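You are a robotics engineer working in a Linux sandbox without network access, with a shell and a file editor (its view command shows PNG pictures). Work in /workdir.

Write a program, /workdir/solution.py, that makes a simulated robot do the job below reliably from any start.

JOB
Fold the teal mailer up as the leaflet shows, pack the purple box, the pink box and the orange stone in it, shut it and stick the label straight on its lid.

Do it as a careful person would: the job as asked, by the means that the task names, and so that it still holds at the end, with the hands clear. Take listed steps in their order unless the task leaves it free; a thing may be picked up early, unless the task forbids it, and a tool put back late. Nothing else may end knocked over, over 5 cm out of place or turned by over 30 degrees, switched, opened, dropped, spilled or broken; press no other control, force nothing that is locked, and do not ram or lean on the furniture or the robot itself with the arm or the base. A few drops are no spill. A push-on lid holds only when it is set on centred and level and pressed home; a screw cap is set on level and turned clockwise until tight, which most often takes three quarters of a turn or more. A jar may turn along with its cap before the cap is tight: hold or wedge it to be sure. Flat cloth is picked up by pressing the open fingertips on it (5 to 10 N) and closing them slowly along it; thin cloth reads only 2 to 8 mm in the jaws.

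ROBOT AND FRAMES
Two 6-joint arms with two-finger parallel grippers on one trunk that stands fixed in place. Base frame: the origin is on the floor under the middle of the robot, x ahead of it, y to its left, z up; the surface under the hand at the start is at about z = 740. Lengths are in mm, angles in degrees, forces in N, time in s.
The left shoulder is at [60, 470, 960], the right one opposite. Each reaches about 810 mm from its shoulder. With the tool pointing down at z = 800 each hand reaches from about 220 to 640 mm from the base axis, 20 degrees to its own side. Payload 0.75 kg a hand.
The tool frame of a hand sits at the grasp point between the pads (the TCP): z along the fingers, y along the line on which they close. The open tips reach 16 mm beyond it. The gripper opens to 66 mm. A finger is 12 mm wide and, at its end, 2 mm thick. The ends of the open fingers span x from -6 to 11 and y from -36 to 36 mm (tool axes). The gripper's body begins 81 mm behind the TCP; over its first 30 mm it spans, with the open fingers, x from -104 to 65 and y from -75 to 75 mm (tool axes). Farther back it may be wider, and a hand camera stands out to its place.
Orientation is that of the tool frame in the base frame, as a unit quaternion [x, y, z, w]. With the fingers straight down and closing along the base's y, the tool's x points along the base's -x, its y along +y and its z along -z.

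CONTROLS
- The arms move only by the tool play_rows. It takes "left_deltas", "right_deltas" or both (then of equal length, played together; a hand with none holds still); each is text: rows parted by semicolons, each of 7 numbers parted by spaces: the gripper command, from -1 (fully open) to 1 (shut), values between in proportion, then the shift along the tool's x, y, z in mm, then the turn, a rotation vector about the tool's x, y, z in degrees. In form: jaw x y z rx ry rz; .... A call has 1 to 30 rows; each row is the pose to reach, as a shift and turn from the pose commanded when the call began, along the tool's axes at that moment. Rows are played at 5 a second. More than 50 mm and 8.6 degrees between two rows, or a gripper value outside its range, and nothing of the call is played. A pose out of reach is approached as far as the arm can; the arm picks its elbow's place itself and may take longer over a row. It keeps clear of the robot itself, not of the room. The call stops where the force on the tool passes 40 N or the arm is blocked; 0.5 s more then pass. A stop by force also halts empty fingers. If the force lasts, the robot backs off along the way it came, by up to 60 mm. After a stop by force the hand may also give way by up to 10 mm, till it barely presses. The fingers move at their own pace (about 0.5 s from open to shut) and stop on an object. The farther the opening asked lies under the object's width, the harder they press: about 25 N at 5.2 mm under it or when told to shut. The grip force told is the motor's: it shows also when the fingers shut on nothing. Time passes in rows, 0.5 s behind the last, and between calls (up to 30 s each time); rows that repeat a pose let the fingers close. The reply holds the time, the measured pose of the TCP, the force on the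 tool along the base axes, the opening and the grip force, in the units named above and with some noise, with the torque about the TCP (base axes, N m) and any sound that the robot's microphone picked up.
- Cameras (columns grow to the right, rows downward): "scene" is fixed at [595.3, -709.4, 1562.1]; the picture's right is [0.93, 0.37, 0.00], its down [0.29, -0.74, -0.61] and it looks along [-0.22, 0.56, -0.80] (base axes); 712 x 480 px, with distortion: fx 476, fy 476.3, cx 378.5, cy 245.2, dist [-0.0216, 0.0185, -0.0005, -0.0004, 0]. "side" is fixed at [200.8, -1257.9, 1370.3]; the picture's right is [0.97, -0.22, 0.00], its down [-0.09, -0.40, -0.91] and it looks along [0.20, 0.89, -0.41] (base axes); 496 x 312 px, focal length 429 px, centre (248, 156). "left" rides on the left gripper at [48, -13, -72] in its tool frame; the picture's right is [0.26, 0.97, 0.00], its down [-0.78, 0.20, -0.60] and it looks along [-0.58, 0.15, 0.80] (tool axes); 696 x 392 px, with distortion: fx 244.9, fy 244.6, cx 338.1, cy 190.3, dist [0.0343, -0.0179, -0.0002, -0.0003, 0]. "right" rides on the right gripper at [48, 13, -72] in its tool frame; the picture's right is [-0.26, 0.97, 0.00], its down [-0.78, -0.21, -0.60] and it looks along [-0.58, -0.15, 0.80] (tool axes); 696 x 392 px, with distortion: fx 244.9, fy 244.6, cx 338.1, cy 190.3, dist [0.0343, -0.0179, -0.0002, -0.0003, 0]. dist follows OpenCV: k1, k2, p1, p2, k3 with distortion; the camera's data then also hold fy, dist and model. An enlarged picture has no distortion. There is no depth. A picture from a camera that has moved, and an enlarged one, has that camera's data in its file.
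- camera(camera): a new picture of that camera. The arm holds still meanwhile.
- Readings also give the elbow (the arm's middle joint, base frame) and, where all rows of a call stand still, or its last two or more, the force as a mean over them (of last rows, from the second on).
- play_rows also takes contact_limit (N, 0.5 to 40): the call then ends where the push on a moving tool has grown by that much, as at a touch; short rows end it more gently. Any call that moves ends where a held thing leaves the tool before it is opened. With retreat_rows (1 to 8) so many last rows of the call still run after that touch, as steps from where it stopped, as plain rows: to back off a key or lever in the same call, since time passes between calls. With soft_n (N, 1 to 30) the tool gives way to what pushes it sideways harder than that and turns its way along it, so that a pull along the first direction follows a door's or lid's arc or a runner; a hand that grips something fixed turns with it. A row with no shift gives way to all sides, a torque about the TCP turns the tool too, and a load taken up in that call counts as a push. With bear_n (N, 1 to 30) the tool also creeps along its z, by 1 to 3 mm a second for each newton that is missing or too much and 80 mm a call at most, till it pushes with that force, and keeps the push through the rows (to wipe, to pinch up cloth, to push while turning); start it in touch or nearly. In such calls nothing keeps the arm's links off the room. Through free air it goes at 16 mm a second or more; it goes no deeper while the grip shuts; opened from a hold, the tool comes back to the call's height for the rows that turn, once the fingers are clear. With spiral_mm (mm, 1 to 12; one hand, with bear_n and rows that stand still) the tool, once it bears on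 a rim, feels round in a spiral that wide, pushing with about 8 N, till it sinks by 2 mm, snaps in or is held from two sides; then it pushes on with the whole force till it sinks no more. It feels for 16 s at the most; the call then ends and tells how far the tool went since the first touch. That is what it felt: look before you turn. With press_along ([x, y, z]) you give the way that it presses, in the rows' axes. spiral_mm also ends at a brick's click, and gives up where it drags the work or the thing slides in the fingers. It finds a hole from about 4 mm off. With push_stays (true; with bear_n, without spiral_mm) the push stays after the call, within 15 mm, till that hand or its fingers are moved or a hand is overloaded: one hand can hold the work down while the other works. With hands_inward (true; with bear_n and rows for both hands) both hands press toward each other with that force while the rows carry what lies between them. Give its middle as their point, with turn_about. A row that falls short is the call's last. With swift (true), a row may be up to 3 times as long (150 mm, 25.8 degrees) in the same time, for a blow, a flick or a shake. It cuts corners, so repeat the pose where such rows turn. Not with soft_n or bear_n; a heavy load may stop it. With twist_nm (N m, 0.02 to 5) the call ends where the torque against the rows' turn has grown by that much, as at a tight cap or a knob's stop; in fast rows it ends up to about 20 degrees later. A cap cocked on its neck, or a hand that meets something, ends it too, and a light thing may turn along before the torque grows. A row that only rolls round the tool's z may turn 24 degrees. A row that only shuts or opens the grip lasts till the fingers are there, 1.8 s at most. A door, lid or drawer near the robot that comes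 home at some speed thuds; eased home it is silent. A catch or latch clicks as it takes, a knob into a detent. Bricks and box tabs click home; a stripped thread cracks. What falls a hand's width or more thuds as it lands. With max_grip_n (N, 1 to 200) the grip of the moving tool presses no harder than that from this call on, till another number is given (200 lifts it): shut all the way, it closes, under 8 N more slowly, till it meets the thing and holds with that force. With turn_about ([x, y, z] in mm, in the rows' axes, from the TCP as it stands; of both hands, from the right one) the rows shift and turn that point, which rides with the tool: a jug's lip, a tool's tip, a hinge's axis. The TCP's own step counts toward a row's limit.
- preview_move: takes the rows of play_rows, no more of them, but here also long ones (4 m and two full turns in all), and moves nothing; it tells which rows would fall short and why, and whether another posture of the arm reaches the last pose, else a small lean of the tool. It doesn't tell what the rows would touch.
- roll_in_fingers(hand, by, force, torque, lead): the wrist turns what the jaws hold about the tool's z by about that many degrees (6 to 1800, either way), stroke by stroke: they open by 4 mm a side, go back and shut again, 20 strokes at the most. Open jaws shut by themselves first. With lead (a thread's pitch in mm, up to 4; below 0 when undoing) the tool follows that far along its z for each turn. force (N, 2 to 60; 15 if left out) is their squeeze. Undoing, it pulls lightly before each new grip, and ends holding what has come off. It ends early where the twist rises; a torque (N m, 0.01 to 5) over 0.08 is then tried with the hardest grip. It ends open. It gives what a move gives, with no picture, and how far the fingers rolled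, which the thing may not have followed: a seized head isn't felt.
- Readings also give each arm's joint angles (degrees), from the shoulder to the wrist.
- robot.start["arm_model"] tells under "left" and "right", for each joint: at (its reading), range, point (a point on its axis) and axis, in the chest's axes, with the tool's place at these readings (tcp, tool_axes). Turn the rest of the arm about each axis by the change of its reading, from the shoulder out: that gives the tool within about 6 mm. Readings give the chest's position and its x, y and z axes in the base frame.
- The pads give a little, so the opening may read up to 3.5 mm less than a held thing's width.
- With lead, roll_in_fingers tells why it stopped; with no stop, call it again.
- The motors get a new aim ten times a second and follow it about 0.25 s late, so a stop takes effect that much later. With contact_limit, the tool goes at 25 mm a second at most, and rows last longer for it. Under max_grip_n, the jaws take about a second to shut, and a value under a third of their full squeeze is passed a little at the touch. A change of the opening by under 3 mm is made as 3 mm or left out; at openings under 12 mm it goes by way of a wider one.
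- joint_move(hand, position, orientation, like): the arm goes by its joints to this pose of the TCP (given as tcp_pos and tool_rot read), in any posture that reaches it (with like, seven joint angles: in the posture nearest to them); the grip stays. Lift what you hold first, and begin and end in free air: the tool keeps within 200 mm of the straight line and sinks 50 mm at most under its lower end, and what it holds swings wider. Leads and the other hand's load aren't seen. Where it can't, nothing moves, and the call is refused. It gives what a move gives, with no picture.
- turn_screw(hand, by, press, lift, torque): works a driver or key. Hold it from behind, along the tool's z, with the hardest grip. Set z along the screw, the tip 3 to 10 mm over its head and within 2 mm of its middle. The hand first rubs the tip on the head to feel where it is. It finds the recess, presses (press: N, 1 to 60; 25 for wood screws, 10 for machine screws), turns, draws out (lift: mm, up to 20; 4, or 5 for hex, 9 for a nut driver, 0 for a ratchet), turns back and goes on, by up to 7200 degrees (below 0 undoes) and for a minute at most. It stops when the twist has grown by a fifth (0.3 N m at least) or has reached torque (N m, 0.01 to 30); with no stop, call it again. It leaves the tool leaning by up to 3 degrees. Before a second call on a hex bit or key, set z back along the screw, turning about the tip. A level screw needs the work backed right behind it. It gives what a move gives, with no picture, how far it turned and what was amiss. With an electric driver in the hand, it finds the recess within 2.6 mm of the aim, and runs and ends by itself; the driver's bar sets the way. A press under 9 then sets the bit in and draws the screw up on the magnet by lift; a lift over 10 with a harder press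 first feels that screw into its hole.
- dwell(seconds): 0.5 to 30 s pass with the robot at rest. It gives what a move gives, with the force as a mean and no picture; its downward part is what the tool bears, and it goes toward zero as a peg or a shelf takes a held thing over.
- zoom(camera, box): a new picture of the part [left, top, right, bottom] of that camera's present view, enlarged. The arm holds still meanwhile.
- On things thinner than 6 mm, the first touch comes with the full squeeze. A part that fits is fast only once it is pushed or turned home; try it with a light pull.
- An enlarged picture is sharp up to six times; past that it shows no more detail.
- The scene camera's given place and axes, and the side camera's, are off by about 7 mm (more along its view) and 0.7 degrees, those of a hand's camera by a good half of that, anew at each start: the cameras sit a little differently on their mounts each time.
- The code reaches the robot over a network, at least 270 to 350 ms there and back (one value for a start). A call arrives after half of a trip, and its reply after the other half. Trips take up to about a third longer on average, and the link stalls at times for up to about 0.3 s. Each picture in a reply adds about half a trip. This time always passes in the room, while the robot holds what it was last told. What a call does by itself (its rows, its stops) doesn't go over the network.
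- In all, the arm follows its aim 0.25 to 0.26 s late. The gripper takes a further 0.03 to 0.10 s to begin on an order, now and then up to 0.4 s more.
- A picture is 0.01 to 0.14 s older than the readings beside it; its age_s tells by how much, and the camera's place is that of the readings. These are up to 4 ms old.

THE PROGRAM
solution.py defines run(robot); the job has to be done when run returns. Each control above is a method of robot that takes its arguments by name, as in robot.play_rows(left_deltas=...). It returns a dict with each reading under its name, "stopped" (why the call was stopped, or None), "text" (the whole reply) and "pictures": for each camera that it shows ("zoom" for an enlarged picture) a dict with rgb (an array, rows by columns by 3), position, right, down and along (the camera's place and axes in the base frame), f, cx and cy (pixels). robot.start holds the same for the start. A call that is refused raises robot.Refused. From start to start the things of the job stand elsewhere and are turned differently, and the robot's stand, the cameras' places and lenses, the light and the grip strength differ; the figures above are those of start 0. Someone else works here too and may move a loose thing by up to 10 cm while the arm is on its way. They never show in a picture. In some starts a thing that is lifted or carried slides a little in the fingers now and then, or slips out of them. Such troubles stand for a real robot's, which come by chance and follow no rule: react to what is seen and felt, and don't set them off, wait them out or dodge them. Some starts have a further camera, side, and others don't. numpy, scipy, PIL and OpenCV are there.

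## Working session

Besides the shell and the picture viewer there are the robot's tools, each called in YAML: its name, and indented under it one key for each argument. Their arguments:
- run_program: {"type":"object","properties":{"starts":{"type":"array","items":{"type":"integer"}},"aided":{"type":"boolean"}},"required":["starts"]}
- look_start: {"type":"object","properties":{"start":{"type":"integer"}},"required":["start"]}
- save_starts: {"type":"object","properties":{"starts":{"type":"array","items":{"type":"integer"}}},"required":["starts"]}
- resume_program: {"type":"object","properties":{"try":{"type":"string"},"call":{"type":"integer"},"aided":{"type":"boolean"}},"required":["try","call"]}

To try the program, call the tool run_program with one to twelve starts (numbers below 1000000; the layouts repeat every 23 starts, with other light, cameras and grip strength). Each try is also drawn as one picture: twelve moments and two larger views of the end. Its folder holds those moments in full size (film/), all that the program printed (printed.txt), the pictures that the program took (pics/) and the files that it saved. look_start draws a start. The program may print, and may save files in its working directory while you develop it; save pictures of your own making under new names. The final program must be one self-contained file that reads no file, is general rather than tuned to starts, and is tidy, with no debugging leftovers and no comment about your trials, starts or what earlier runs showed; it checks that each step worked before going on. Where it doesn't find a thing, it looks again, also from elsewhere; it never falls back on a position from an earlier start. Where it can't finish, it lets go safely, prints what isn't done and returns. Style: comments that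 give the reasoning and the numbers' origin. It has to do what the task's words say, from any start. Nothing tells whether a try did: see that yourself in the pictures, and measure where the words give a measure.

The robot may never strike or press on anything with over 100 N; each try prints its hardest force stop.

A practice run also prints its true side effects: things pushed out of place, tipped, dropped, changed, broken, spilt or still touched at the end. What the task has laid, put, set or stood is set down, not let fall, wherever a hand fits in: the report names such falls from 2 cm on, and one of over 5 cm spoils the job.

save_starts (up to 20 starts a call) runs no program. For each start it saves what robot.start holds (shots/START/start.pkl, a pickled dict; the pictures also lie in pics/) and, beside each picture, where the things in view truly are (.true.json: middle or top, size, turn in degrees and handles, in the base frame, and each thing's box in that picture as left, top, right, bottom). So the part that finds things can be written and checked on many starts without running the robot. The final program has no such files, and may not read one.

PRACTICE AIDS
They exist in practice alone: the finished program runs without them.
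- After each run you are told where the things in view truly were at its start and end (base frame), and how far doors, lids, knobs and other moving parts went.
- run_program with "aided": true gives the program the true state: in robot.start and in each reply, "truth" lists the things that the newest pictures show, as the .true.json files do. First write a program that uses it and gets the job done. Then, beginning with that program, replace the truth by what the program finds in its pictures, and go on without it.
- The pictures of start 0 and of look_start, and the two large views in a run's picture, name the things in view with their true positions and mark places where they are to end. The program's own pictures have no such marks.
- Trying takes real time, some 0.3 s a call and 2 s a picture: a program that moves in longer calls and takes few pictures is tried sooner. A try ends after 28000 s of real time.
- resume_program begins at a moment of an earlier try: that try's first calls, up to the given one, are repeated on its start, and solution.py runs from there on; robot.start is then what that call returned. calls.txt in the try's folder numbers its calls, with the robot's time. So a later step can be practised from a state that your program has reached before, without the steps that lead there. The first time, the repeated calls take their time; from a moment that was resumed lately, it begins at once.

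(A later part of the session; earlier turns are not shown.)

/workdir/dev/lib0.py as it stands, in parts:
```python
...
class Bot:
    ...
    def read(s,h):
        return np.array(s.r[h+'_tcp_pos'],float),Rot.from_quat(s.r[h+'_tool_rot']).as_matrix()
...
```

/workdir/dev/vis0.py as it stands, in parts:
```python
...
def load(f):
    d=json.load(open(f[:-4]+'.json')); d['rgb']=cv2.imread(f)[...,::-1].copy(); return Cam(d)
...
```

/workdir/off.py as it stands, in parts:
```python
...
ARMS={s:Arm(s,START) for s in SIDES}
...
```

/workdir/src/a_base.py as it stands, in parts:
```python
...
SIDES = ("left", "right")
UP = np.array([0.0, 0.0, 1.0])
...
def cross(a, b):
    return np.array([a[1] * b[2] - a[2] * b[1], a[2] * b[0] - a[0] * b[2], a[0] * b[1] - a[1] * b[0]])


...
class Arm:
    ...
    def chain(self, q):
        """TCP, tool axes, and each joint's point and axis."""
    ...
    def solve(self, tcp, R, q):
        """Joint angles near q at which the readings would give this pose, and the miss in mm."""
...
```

```bash
cd /workdir; W=400 ./L
```

```text
/workdir/runs/037_start22
creep [-0.03, -0.11, -0.15, 0.13, 0.04, -0.06]
creep [0.02, 0.05, -0.09, 0.01, -0.07, -0.07]
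creep [-0.01, -0.1, 0.12, -0.0, -0.01, -0.01]
creep [-0.02, -0.15, 0.16, 0.0, -0.02, -0.02]
creep [-0.0, 0.03, -0.08, 0.08, -0.05, -0.04]
creep [0.05, -0.11, -0.19, -0.13, 0.05, -0.02]
0 0 -40 745 [110, 90, 70, 50, 30, 10, 0, 0, -1] right hand would fall short: row 17, 18, 19, 20, 21, 22 (row 17: the arm would meet the robot's body; short by 4.0 mm and 0.0 degrees; no clear posture reaches the last pose from here)
0 0 -150 790 [110, 90, 70, 50, 45, 45, 40, 22, 6] right hand would fall short: row 19, 20, 21, 22 (row 19: the arm would meet the robot's body; short by 4.0 mm and 0.0 degrees; no clear posture reaches the last pose from here)
0 90 -40 745 [121, 101, 81, 61, 41, 21, 1, -2, -3] right hand would fall short: row 19, 20, 21, 22 (row 19: the arm would meet the robot's body; short by 5.0 mm and 0.0 degrees; no clear posture reaches the last pose from here; it does with the tool turned by [0.0, 15.0, 0.0] degrees about the base axes)
0 90 -150 790 [121, 101, 81, 61, 43, 43, 37, 22, 4] every row is in reach
0 -90 -40 745 [71, 51, 31, 12, 12, 12, 12, 12, -3] right hand would fall short: row 22 (row 22: the arm would meet the robot's body; short by 7.0 mm and 0.0 degrees; no clear posture reaches the last pose from here; it does with the tool turned by [-11.0, 11.0, 0.0] degrees about the base axes)
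0 -90 -150 790 [71, 57, 57, 57, 57, 53, 37, 22, 4] every row is in reach
18 0 -40 745 [75, 55, 35, 15, 1, -14, -27, -27, -27] right hand would fall short: row 14, 15, 16, 17, 18, 19, 20, 21, 22 (row 14: the arm would meet the robot's body; short by 5.0 mm and 0.0 degrees; no clear posture reaches the last pose from here)
18 0 -150 790 [75, 55, 41, 26, 18, 18, 18, 11, -4] right hand would fall short: row 17, 18, 19, 20, 21, 22 (row 17: the arm would meet the robot's body; short by 5.0 mm and 0.0 degrees; no clear posture reaches the last pose from here)
30 0 -40 745 [58, 38, 18, -2, -17, -33, -44, -49, -49] right hand would fall short: row 13, 14, 15, 16, 17, 18, 19, 20, 21, 22 (row 13: the arm would meet the robot's body; short by 11.0 mm and 0.0 degrees; no clear posture reaches the last pose from here)
30 0 -150 790 [58, 38, 27, 12, -4, -4, -4, -4, -12] right hand would fall short: row 14, 15, 16, 17, 18, 19, 20, 21, 22 (row 14: the arm would meet the robot's body; short by 10.0 mm and 0.0 degrees; no clear posture reaches the last pose from here)
30 90 -40 745 [64, 49, 29, 9, -11, -22, -33, -46, -46] right hand would fall short: row 15, 16, 17, 18, 19, 20, 21, 22 (row 15: the arm would meet the robot's body; short by 12.0 mm and 0.0 degrees; no clear posture reaches the last pose from here)
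30 90 -150 790 [69, 49, 31, 18, 7, -1, -1, -1, -12] right hand would fall short: row 20, 21, 22 (row 20: the arm would meet the robot's body; short by 13.0 mm and 0.0 degrees; no clear posture reaches the last pose from here)
30 -90 -40 745 [4, -5, -21, -35, -44, -58, -58, -58, -58] right hand would fall short: row 8, 9, 10, 11, 12, 13, 14, 15, 16, 17, 18, 19, 20, 21, 22 (row 8: the arm would meet the robot's body; short by 6.0 mm and 0.0 degrees; no clear posture reaches the last pose from here)
30 -90 -150 790 [24, 5, -4, -13, -13, -13, -13, -13, -13] right hand would fall short: row 10, 11, 12, 13, 14, 15, 16, 17, 18, 19, 20, 21, 22 (row 10: the arm would meet the robot's body; short by 9.0 mm and 0.0 degrees; no clear posture reaches the last pose from here)
45 0 -40 745 [29, 18, 4, -16, -36, -53, -63, -70, -79] right hand would fall short: row 10, 11, 12, 13, 14, 15, 16, 17, 18, 19, 20, 21, 22 (row 10: the arm would meet the robot's body; short by 5.0 mm and 0.0 degrees; no clear posture reaches the last pose from here)
45 0 -150 790 [44, 24, 4, -8, -21, -30, -34, -34, -34] right hand would fall short: row 12, 13, 14, 15, 16, 17, 18, 19, 20, 21, 22 (row 12: the arm would meet the robot's body; short by 12.0 mm and 0.0 degrees; no clear posture reaches the last pose from here)
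```

```bash
cd /workdir; cat > t.py <<'E'
exec(open('off.py').read())
D,A=pickle.load(open('runs/037_start22/D.pkl','rb'))
W,H=330,230; im=np.full((H*4,W*6,3),255,np.uint8)
for k,s in enumerate(SIDES):
  print(A[s]['trail'].round(2).tolist())
  for d in D:
    if d['side']!=s: continue
    c=np.vstack([d['c0'],d['cmd']]); mv=d['q']-d['q0']; e=c[-1]-d['q']
    for j in range(6):
      last=c[-1,j]-c[-2,j]
      # top: error vs movement ; bottom: error vs reach
      tcp=ARMS[s].chain(d['q'])[0]; r=np.linalg.norm((tcp-ARMS[s].points[1])[:2])
      col=(0,0,255) if last>0.02 else (255,0,0) if last<-0.02 else (0,160,0)
      cv2.circle(im,(int(W*j+W/2+np.arcsinh(mv[j]*2)*30),int(H*2*k+H/2-e[j]*70)),2,col,-1)
      if abs(mv[j])>.4: cv2.circle(im,(int(W*j+(r-250)*.8),int(H*(2*k+1)+H/2-e[j]*70)),2,col,-1)
for i in range(4):
  for v in (-1,-.5,0,.5,1): cv2.line(im,(0,int(H*i+H/2-v*70)),(W*6,int(H*i+H/2-v*70)),(200,200,200) if v else (0,0,0))
for j in range(6): cv2.line(im,(W*j,0),(W*j,H*4),(0,0,0))
cv2.imwrite('m.png',im)
E
python3 t.py
```

```text
[[-0.05, -1.28, -0.88, -0.24, -0.33, -0.38], [0.07, 0.07, 0.13, 0.37, 0.26, 0.26]]
[[-0.17, -1.41, -0.84, -0.25, -0.29, -0.24], [0.15, -0.08, -0.06, 0.45, 0.22, 0.15]]
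```

View /workdir/m.png

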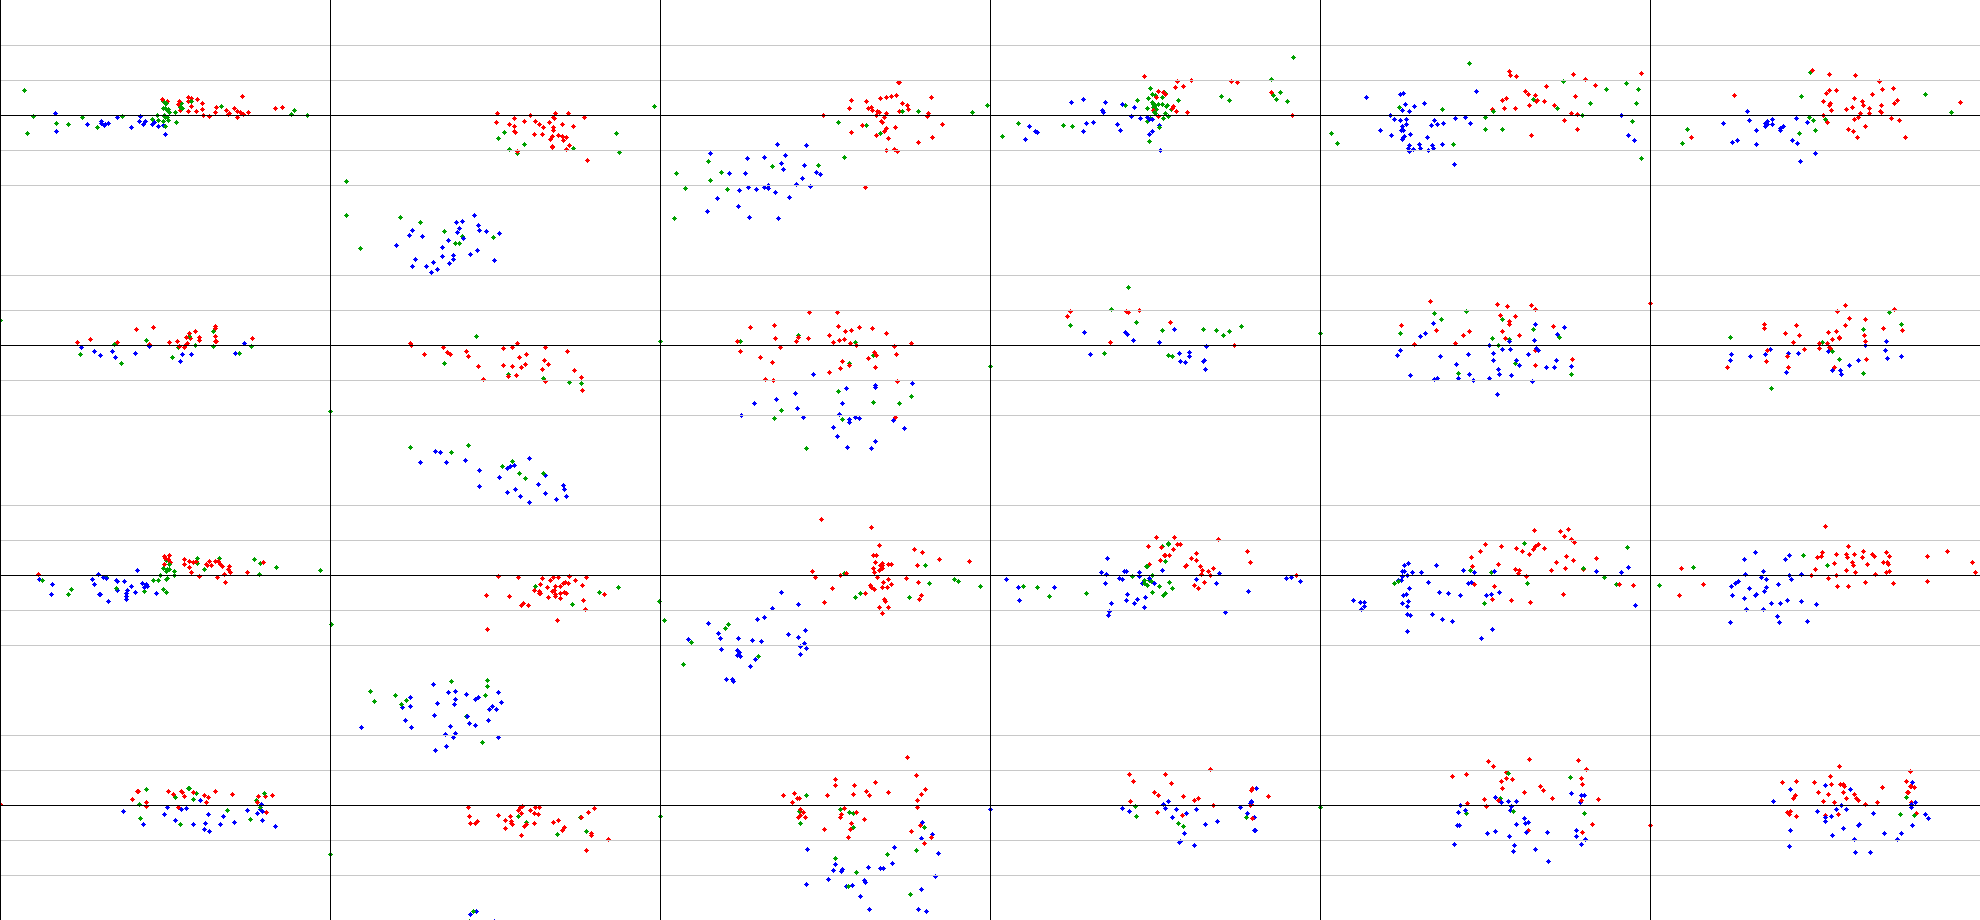

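```bash
cd /workdir; cat > t.py <<'E'
exec(open('off.py').read())
np.set_printoptions(precision=2)
D,A=pickle.load(open('runs/037_start22/D.pkl','rb'))
W,H=330,200; im=np.full((H*4,W*6,3),255,np.uint8)
for k,s in enumerate(SIDES):
  a=ARMS[s]; a.__dict__.update(A[s]); DD=[d for d in D if d['side']==s]
  RES=np.full((len(DD),6),np.nan)
  for j in range(6):
    X=[];Y=[];I=[]
    for i,d in enumerate(DD):
      c=np.vstack([d['c0'],d['cmd']])[:,j]; dc=np.diff(c); dc=dc[np.abs(dc)>1e-3]
      if not len(dc): continue
      sg=np.sign(dc[-1]); run=0
      for v in dc[::-1]:
        if np.sign(v)!=sg: break
        run+=abs(v)
      if (d['q'][j]-d['q0'][j])*sg<.3 or (run<abs(dc).sum()-1e-6 and run<2.5): continue
      tcp,R,P,ax=a.chain(d['q'])
      # gravity: upper arm, forearm, hand
      ms=[(1,.8,(P[1]+P[2])/2),(2,.8,(P[2]+P[4])/2),(5,1.0,tcp-110*R[:,2]-10*R[:,0])]
      g=sum(m*9.81*np.cross(c_-P[j],-UP)@ax[j]/1000 for n,m,c_ in ms if j<=n)
      X.append([1,sg,g,sg*abs(g)]); Y.append(c[-1]-d['q'][j]); I.append(i)
    X=np.array(X);Y=np.array(Y); w=np.linalg.solve(X.T@X+1e-3*np.eye(4),X.T@Y); r=Y-X@w; RES[I,j]=r
    print(s,j,len(Y),w,'g',X[:,2].mean().round(2),X[:,2].std().round(2),'rms',r.std().round(3),'auto',np.corrcoef(r[1:],r[:-1])[0,1].round(2))
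    q=np.array([DD[i]['q'][j] for i in I])
    for i,qq,rr,x in zip(I,q,r,X):
      col=(0,0,255) if x[1]>0 else (255,0,0)
      cv2.circle(im,(int(W*j+i*W/len(DD)),int(H*2*k+H/2-rr*150)),2,col,-1)
      cv2.circle(im,(int(W*j+5+(qq-q.min())/np.ptp(q)*(W-10)),int(H*(2*k+1)+H/2-rr*150)),2,col,-1)
  ok=~np.isnan(RES[:,[1,2,4]]).any(1); print(np.corrcoef(RES[ok][:,[1,2,4]].T))
for i in range(4):
  for v in (-.5,0,.5): cv2.line(im,(0,int(H*i+H/2-v*150)),(W*6,int(H*i+H/2-v*150)),(200,200,200) if v else (0,0,0))
for j in range(6): cv2.line(im,(W*j,0),(W*j,H*4),(0,0,0))
cv2.imwrite('m.png',im)
E
python3 t.py
```

```text
left 0 54 [-0.    0.09  0.    0.  ] g 0.0 0.0 rms 0.098 auto 0.23
left 1 75 [ 0.12  0.47 -0.15  0.04] g 7.98 1.16 rms 0.145 auto 0.02
left 2 80 [ 0.03  0.51 -0.14 -0.02] g 3.63 0.28 rms 0.277 auto 0.16
left 3 44 [ 0.04  0.1  -0.9   0.16] g -0.08 0.14 rms 0.146 auto -0.11
left 4 79 [ 0.02  0.21 -0.17 -0.02] g -0.04 0.21 rms 0.231 auto 0.17
left 5 64 [-0.05  0.19 -2.3  -1.45] g -0.0 0.02 rms 0.19 auto 0.12
[[ 1.   -0.87  0.67]
 [-0.87  1.   -0.85]
 [ 0.67 -0.85  1.  ]]
right 0 65 [-0.02  0.14  0.    0.  ] g 0.0 0.0 rms 0.095 auto 0.01
right 1 74 [ 0.14  0.11 -0.15  0.09] g 8.13 1.05 rms 0.132 auto 0.2
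right 2 83 [-0.95  1.17  0.12 -0.18] g 3.87 0.25 rms 0.266 auto 0.09
right 3 46 [-0.    0.13 -0.52  0.19] g 0.02 0.18 rms 0.177 auto 0.03
right 4 66 [ 0.07  0.34 -0.7  -0.7 ] g 0.14 0.12 rms 0.246 auto -0.15
right 5 71 [-0.    0.15 -2.37  1.19] g 0.0 0.02 rms 0.206 auto 0.14
[[ 1.   -0.77  0.49]
 [-0.77  1.   -0.67]
 [ 0.49 -0.67  1.  ]]
```

View /workdir/m.png

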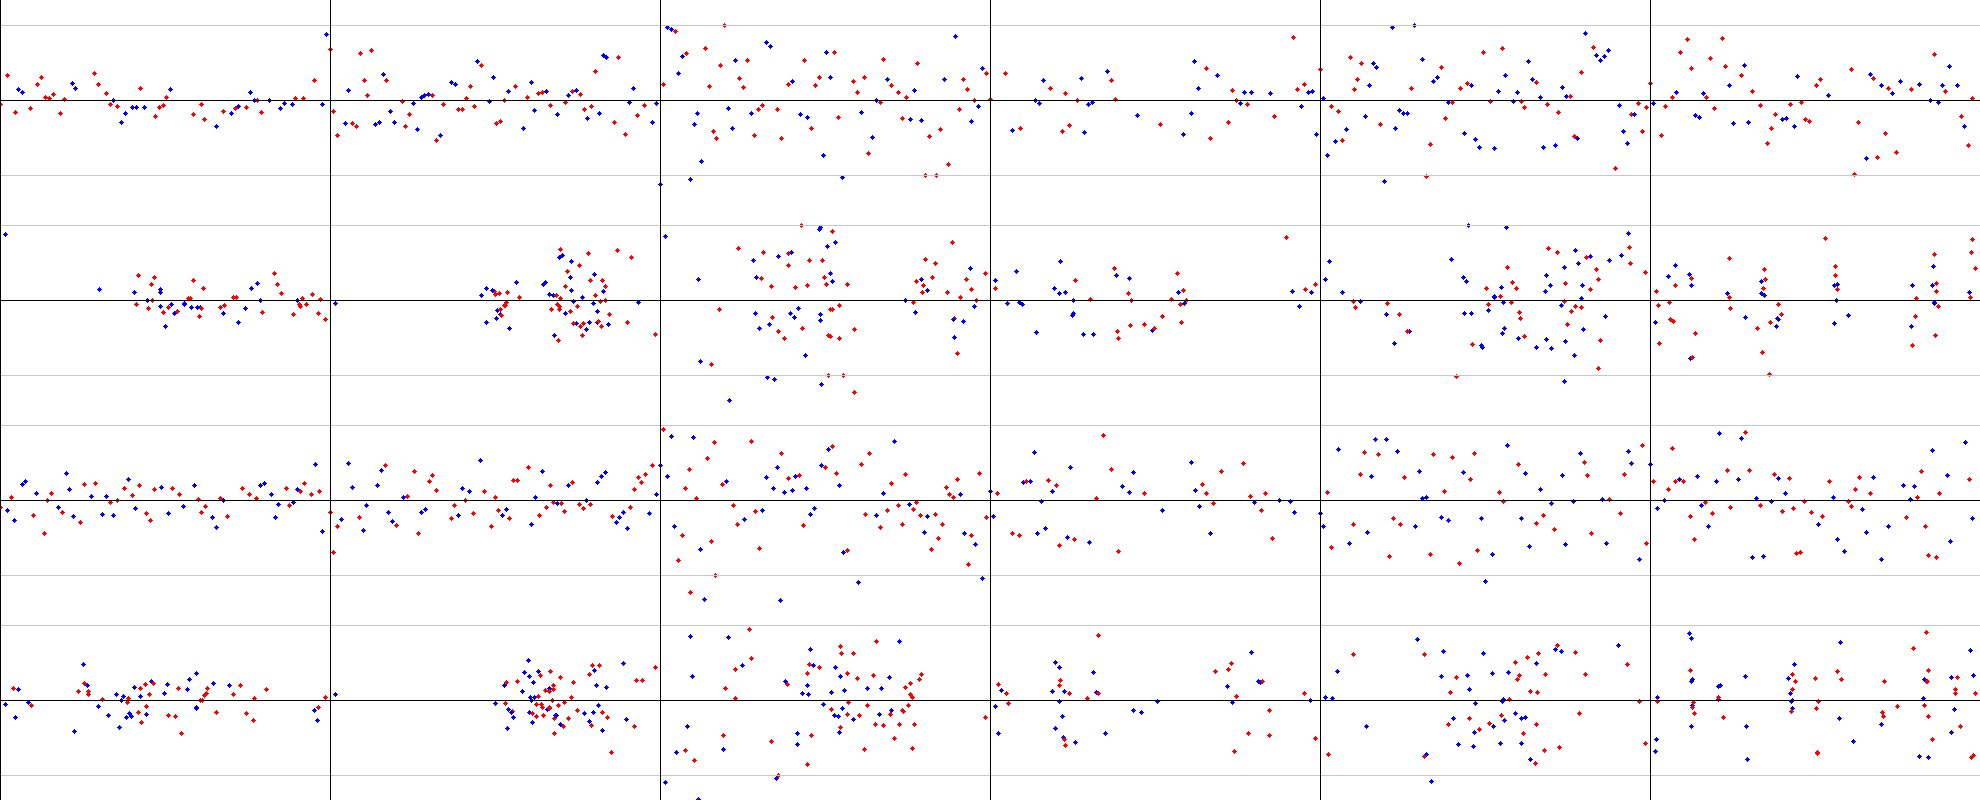

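```bash
cd /workdir; ls; wc -l src/*.py; cat src/a_base.py
```

```text
L
build.py
dev
dry.py
lay.py
m.png
mont.py
off.py
pics
runs
shots
solution.py
src
start0
t.py
t1.py
t10.py
t11.py
t12.py
t13.py
t14.py
t15.py
t2.py
t3.py
t4.py
t5.py
t6.py
t7.py
t8.py
t9.py
truths.pkl
x.py
  341 src/a_base.py
  275 src/b_see.py
  150 src/c_cal.py
  159 src/d_shape.py
  207 src/e_fold.py
   93 src/z_dev.py
 1225 total
import cv2
import numpy as np
from scipy.optimize import least_squares
from scipy.spatial import ConvexHull
from scipy.spatial.transform import Rotation

TABLE = 740.0
SIDES = ("left", "right")
UP = np.array([0.0, 0.0, 1.0])


class GiveUp(Exception):
    """A step could not be done, even after trying again."""


# ---------------------------------------------------------------- geometry

def vec(*v):
    return np.array(v, float)


def unit(v):
    v = np.asarray(v, float)
    return v / (np.linalg.norm(v) + 1e-12)


def cross(a, b):
    return np.array([a[1] * b[2] - a[2] * b[1], a[2] * b[0] - a[0] * b[2], a[0] * b[1] - a[1] * b[0]])


def sind(a):
    return np.sin(np.radians(a))


def cosd(a):
    return np.cos(np.radians(a))


def wrap(a, period=360.0):
    return (a + period / 2) % period - period / 2


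def turned(v):
    """Rotation matrix of a rotation vector in degrees."""
    return cv2.Rodrigues(np.radians(np.asarray(v, float)))[0]


def turn_of(R):
    """Rotation vector, in degrees, of a rotation matrix."""
    return Rotation.from_matrix(R).as_rotvec(degrees=True)


def about_z(a):
    return turned([0, 0, a])


def nearest_rotation(M):
    u, _, v = np.linalg.svd(M)
    return u @ v


def tool_axes(z, y):
    """Tool orientation with the fingers along z that close as nearly along y as they can."""
    z = unit(z)
    y = unit(np.asarray(y, float) - z * np.dot(y, z))
    return np.column_stack([cross(y, z), y, z])


def jaw_for(opening):
    return float(np.clip(1 - opening / 33.0, -1, 1))


# ---------------------------------------------------------------- arms

TIP = vec(2.3, 0, 16)            # the middle of the fingertips' ends in the tool frame
JOINTS = [0, 1, 3, 4, 5, 6]      # of the seven angles that are read, the third is a dummy

# What lies between the motors' readings and the true hand, and how large it may be (one sigma):
# joint zeros, play taken up by the load, play taken up by the last motion, the arm's foot
# (shift, turn), and the camera's seat on the hand (shift, turn).
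ZERO, LOAD_PLAY, MOVE_PLAY, FOOT, SEAT = slice(0, 6), slice(6, 12), slice(12, 18), slice(18, 24), slice(24, 30)
ERROR_SIGMA = vec(1.5, 1.5, 1.5, 2.5, 3, 3, 0.01, 0.01, 0.01, 0.4, 0.4, 0.4, 0.3, 0.1, 0.1, 0.2, 0.2, 0.2,
                  10, 10, 10, 0.3, 0.3, 0.5, 4, 4, 4, 0.4, 0.4, 0.4)


# How hard each joint pushes per radian that it is held off its command (N m), from the force readings.
STIFFNESS = vec(60, 270, 260, 20, 70, 20)


class Arm:
    """One arm's kinematics, its calibration, and what was last commanded and read."""

    def __init__(self, side, start):
        self.side = side
        self.sign = 1 if side == "left" else -1
        model = start["arm_model"][side]
        chest = np.array(start["chest position"], float)
        self.home = np.array(model["at"], float)[JOINTS]
        self.points = np.array(model["point"], float)[JOINTS] + chest
        self.axes = np.array([unit(a) for a in np.array(model["axis"], float)[JOINTS]])
        self.limits = np.array(model["range"], float)[JOINTS] + [3, -3]
        self.home_tcp = np.array(model["tcp"], float) + chest
        self.home_axes = nearest_rotation(np.array(model["tool_axes"], float).T)
        self.error = np.zeros(30)
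        self.way = np.zeros(6)                   # the direction in which each joint last moved
        # Dry friction: a joint trails its command by this much, moving down and moving up.
        self.trail = np.array([[-0.3, -1.0, -0.6, -0.5, -0.5, -0.4], [0.3, 0.65, 0.65, 0.5, 0.5, 0.4]])
        self.q = self.home.copy()
        self.take(start)
        self.command = (self.tcp, self.tcp_axes)
        self.q_command = self.q.copy()
        self.q_aim = self.q.copy()
        self.jaw = jaw_for(self.opening)
        self.lens = vec(48.2, -12.8 * self.sign, -72.3)      # the hand camera in the tool frame
        self.lens_axes = nearest_rotation(np.array([[0.2564, -0.7758, -0.5765], [0.9665, 0.2058, 0.153], [0, -0.5965, 0.8026]]))
        if side == "right":
            self.lens_axes = np.diag([1, -1, 1]) @ self.lens_axes @ np.diag([-1, 1, 1])

    def chain(self, q):
        """TCP, tool axes, and each joint's point and axis."""
        R, t = np.eye(3), np.zeros(3)
        points, axes = np.empty((6, 3)), np.empty((6, 3))
        for i in range(6):
            points[i], axes[i] = R @ self.points[i] + t, R @ self.axes[i]
            R = R @ turned(self.axes[i] * (q[i] - self.home[i]))
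            t = points[i] - R @ self.points[i]
        return R @ self.home_tcp + t, R @ self.home_axes, points, axes

    def load_signs(self, q):
        """Which way the hand's weight pushes each joint (a soft sign of its torque)."""
        tcp, R, points, axes = self.chain(q)
        centre = tcp - 110 * R[:, 2] - 10 * R[:, 0]
        return np.tanh((np.cross(centre - points, -UP) * axes).sum(1) / 12)

    def true_pose(self, q, error=None, way=None, load=None):
        e = self.error if error is None else error
        way = self.way if way is None else way
        load = self.load_signs(q) if load is None else load
        tcp, R = self.chain(q + e[ZERO] + e[LOAD_PLAY] * load - e[MOVE_PLAY] * way)[:2]
        foot = turned(e[FOOT][3:])
        return self.points[0] + foot @ (tcp - self.points[0]) + e[FOOT][:3], foot @ R

    def solve(self, tcp, R, q):
        """Joint angles near q at which the readings would give this pose, and the miss in mm."""
        q = np.array(q, float)
        for _ in range(40):
            t, Q, points, axes = self.chain(q)
            miss = np.r_[tcp - t, 200 * cv2.Rodrigues(R @ Q.T)[0].ravel()]
            if np.abs(miss).max() < 0.05:
                break
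            J = np.vstack([np.cross(axes, t - points).T, 200 * axes.T])
            step = np.degrees(np.linalg.solve(J.T @ J + 20 * np.eye(6), J.T @ miss))
            before, q = q, np.clip(q + step * min(1, 20 / np.abs(step).max()), *self.limits.T)
            if np.abs(q - before).max() < 0.002:
                break
        return q, float(np.linalg.norm(miss))

    def solve_true(self, tcp, R, q):
        """Readings near q at which the hand truly has this pose."""
        e = self.error
        foot = turned(e[FOOT][3:])
        tcp = self.points[0] + foot.T @ (tcp - e[FOOT][:3] - self.points[0])
        q, miss = self.solve(tcp, foot.T @ R, q + e[ZERO])
        return q - e[ZERO] - e[LOAD_PLAY] * self.load_signs(q), miss

    def take(self, reply):
        side = self.side
        self.tcp = np.array(reply[side + "_tcp_pos"], float)
        self.tcp_axes = Rotation.from_quat(reply[side + "_tool_rot"]).as_matrix()
        self.force = np.array(reply[side + "_ft_force"], float)
        self.opening = float(reply[side + "_opening"])
        # The pose is read more finely than the joint angles are.
        q = self.solve(self.tcp, self.tcp_axes, np.array(reply[side + "_joint angles"], float)[JOINTS])[0]
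        self.way = np.clip(self.way + (q - self.q) / 0.3 * (np.abs(q - self.q) > 0.06), -1, 1)
        self.q = q

    def camera_pose(self, q, error=None, way=None, load=None):
        seat = (self.error if error is None else error)[SEAT]
        tcp, R = self.true_pose(q, error, way, load)
        return tcp + R @ (self.lens + seat[:3]), R @ turned(seat[3:]) @ self.lens_axes

    def tip(self):
        """Where the point between the fingertips truly is, and the tool's axes."""
        tcp, R = self.true_pose(self.q)
        return tcp + R @ TIP, R

    def aim(self):
        """Where the fingertips were last sent."""
        tcp, R = self.true_pose(self.q_aim, way=np.zeros(6))
        return tcp + R @ TIP, R

    def posture(self, tip, R, q=None):
        return self.solve_true(tip - R @ TIP, R, self.q if q is None else q)

    def postures(self, stations):
        """Joint angles for many stations at once, in closed form, and the room (mm) left to the arm's limits.

        The shoulder, elbow and wrist bend in one upright plane, and the wrist's three axes meet in a point."""
        tcp, R0, (_, shoulder, elbow, _, wrist, _), _ = self.chain(vec(0, 0, 90, 0, 0, 0))
        a, b = np.linalg.norm(elbow - shoulder), np.linalg.norm(wrist - elbow)
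        crook = np.arctan2(*(elbow - shoulder)[::2])
        R = np.array([s[1] for s in stations])
        x, y, h = (np.array([s[0] for s in stations]) - R @ (TIP + R0.T @ (tcp - wrist)) - self.error[FOOT][:3] - shoulder).T
        span = np.sqrt(x * x + y * y + h * h)
        bend = np.arccos(np.clip((span ** 2 - a * a - b * b) / (2 * a * b), -1, 1))
        heading, upper = np.arctan2(y, x), np.arctan2(np.hypot(x, y), h) - np.arctan2(b * np.sin(bend), a + b * np.cos(bend))
        forearm = Rotation.from_euler("ZY", np.c_[heading, upper + bend - np.pi / 2])
        hand = (forearm.inv() * Rotation.from_matrix(R @ R0.T)).as_euler("XYX")
        mirror = vec(-self.sign, 1, 1, -self.sign, 1, -self.sign)
        q = np.degrees(np.c_[heading, upper - crook, bend + crook, hand]) * mirror - self.error[ZERO]
        # A degree at a joint counts as 3 mm. The wrist must stay bent, or its two rolling joints would spin.
        room = 3 * np.minimum(np.minimum(q - self.limits[:, 0], self.limits[:, 1] - q)[:, [0, 1, 3, 4, 5]].min(1), q[:, 4] - 10)
        return q, np.minimum(room, np.minimum(a + b - 4 - span, span - 170))

    def compliance(self, q):
        """How far the tip moves (mm) and the tool turns (degrees) for each newton on the tip."""
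        tcp, R, points, axes = self.chain(q)
        lever = np.cross(axes, tcp + R @ TIP - points)
        bend = lever / 1000 / STIFFNESS[:, None]
        return lever.T @ bend, np.degrees(axes.T @ bend)

    def pushing(self, station, force):
        """The station to aim at so that the tips, held back at this one, push with the force."""
        shift, turn = self.compliance(self.posture(*station[:2], self.q_aim)[0])
        return (station[0] + shift @ force, turned(turn @ force) @ station[1]) + tuple(station[2:])


class Rig:
    """The robot, moved in true fingertip poses."""

    def __init__(self, robot):
        self.robot = robot
        self.arms = {side: Arm(side, robot.start) for side in SIDES}
        self.reply = robot.start

    def call(self, name, **arguments):
        self.reply = getattr(self.robot, name)(**arguments)
        if "left_tcp_pos" in self.reply:
            for arm in self.arms.values():
                arm.take(self.reply)
        return self.reply

    def joint_path(self, arm, stations, step, turn):
        """Joint angles and jaw, row by row, through stations (tip, axes[, jaw]) on straight lines."""
        (tip, R), q, jaw, rows = arm.aim(), arm.q_aim, arm.jaw, []
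        for station in stations:
            goal, Q = np.asarray(station[0], float), station[1]
            jaw = station[2] if len(station) > 2 else jaw
            swing = turn_of(R.T @ Q)
            n = max(1, int(np.ceil(max(np.linalg.norm(goal - tip) / step, np.linalg.norm(swing) / turn) - 0.01)))
            for f in np.arange(1, n + 1) / n:
                q, miss = arm.posture(tip + (goal - tip) * f, R @ turned(swing * f), q)
                if miss > 6:
                    raise GiveUp(f"the {arm.side} hand cannot reach {np.round(goal)}")
                rows.append((q, jaw))
            tip, R = goal, Q
        return rows

    def move(self, left=None, right=None, step=30.0, turn=6.0, settle=0, **options):
        """Lead the fingertips through stations. Returns False where the robot stopped short."""
        paths = {side: self.joint_path(self.arms[side], stations, step, turn)
                 for side, stations in zip(SIDES, (left, right)) if stations}
        done = self.play(paths, **options)
        for _ in range(settle if done else 0):
            off = {side: [path[-1]] for side, path in paths.items() if self.lag(side) > 1.2}
            if not off:
                break
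            done = self.play(off, from_reading=True)
        return done

    def lag(self, side):
        arm = self.arms[side]
        return float(np.linalg.norm(arm.tip()[0] - arm.aim()[0]))

    def play(self, paths, from_reading=False, free=True, **options):
        """Play joint paths, leading each joint by what its friction will cost."""
        count = max(len(path) for path in paths.values())
        commands, ways = {}, {}
        for side, path in paths.items():
            arm = self.arms[side]
            path = path + [path[-1]] * (count - len(path))
            last = arm.q - arm.error[MOVE_PLAY] * arm.way if from_reading else arm.q_aim
            lead, way, run = arm.q_command - last, np.zeros(6), np.zeros(6)
            commands[side] = []
            for q, jaw in path:
                change = q - last
                moving = np.abs(change) > 0.06
                run = np.where(moving, np.where(np.sign(change) == way, run, 0) + np.abs(change), run)
                way = np.where(moving, np.sign(change), way)
                last = np.where(moving, q, last)
                lead = np.where(moving, np.where(way > 0, arm.trail[1], arm.trail[0]) + arm.error[MOVE_PLAY] * way, lead)
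                commands[side].append((q, last + lead, jaw))
            ways[side] = way * (run > 1.5)
        rows = self.within_limits(commands)
        for first in range(0, len(next(iter(rows.values()))), 30):
            if not self.send({side: r[first:first + 30] for side, r in rows.items()}, options):
                return False
        for side, way in ways.items() if free else ():
            arm = self.arms[side]
            for j in np.flatnonzero(way):
                k = int(way[j] > 0)
                arm.trail[k, j] += 0.25 * np.clip(arm.q_command[j] - arm.q[j] - arm.trail[k, j], -0.3, 0.3)
        return True

    def within_limits(self, commands):
        """Rows as (aim, command, jaw, TCP, axes), split where a step would pass 50 mm or 8.6 degrees."""
        rows = {side: [] for side in commands}
        before = {side: (self.arms[side].q_aim, self.arms[side].q_command) + self.arms[side].command for side in commands}
        for k in range(len(next(iter(commands.values())))):
            parts = 1
            for side in commands:
                tcp, R = self.arms[side].chain(commands[side][k][1])[:2]
                parts = max(parts, np.linalg.norm(tcp - before[side][2]) / 44,
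                            np.linalg.norm(turn_of(before[side][3].T @ R)) / 7.6)
            parts = int(np.ceil(parts))
            for side in commands:
                aim, command, jaw = commands[side][k]
                old_aim, old, old_tcp, old_R = before[side]
                tcp, R = self.arms[side].chain(command)[:2]
                for f in np.arange(1, parts + 1) / parts:
                    rows[side].append((old_aim + f * (aim - old_aim), old + f * (command - old), jaw,
                                       old_tcp + f * (tcp - old_tcp), old_R @ turned(f * turn_of(old_R.T @ R))))
                before[side] = (aim, command, tcp, R)
        return rows

    def send(self, rows, options):
        texts = {}
        for side, part in rows.items():
            tcp, R = self.arms[side].command
            texts[side + "_deltas"] = "; ".join(
                " ".join(f"{v:.3f}" for v in np.r_[jaw, R.T @ (p - tcp), turn_of(R.T @ Q)]) for _, _, jaw, p, Q in part)
        reply = self.call("play_rows", **texts, **options)
        short = bool(reply["stopped"]) or "out of reach" in reply["text"]
        for side, part in rows.items():
            arm = self.arms[side]
            arm.q_aim, arm.q_command, arm.jaw = part[-1][:3]
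            arm.command = part[-1][3:]
            if short:
                # The robot has set its command back to about where the tool is.
                arm.command, arm.q_command, arm.q_aim = (arm.tcp, arm.tcp_axes), arm.q.copy(), arm.q.copy()
        return not short
```

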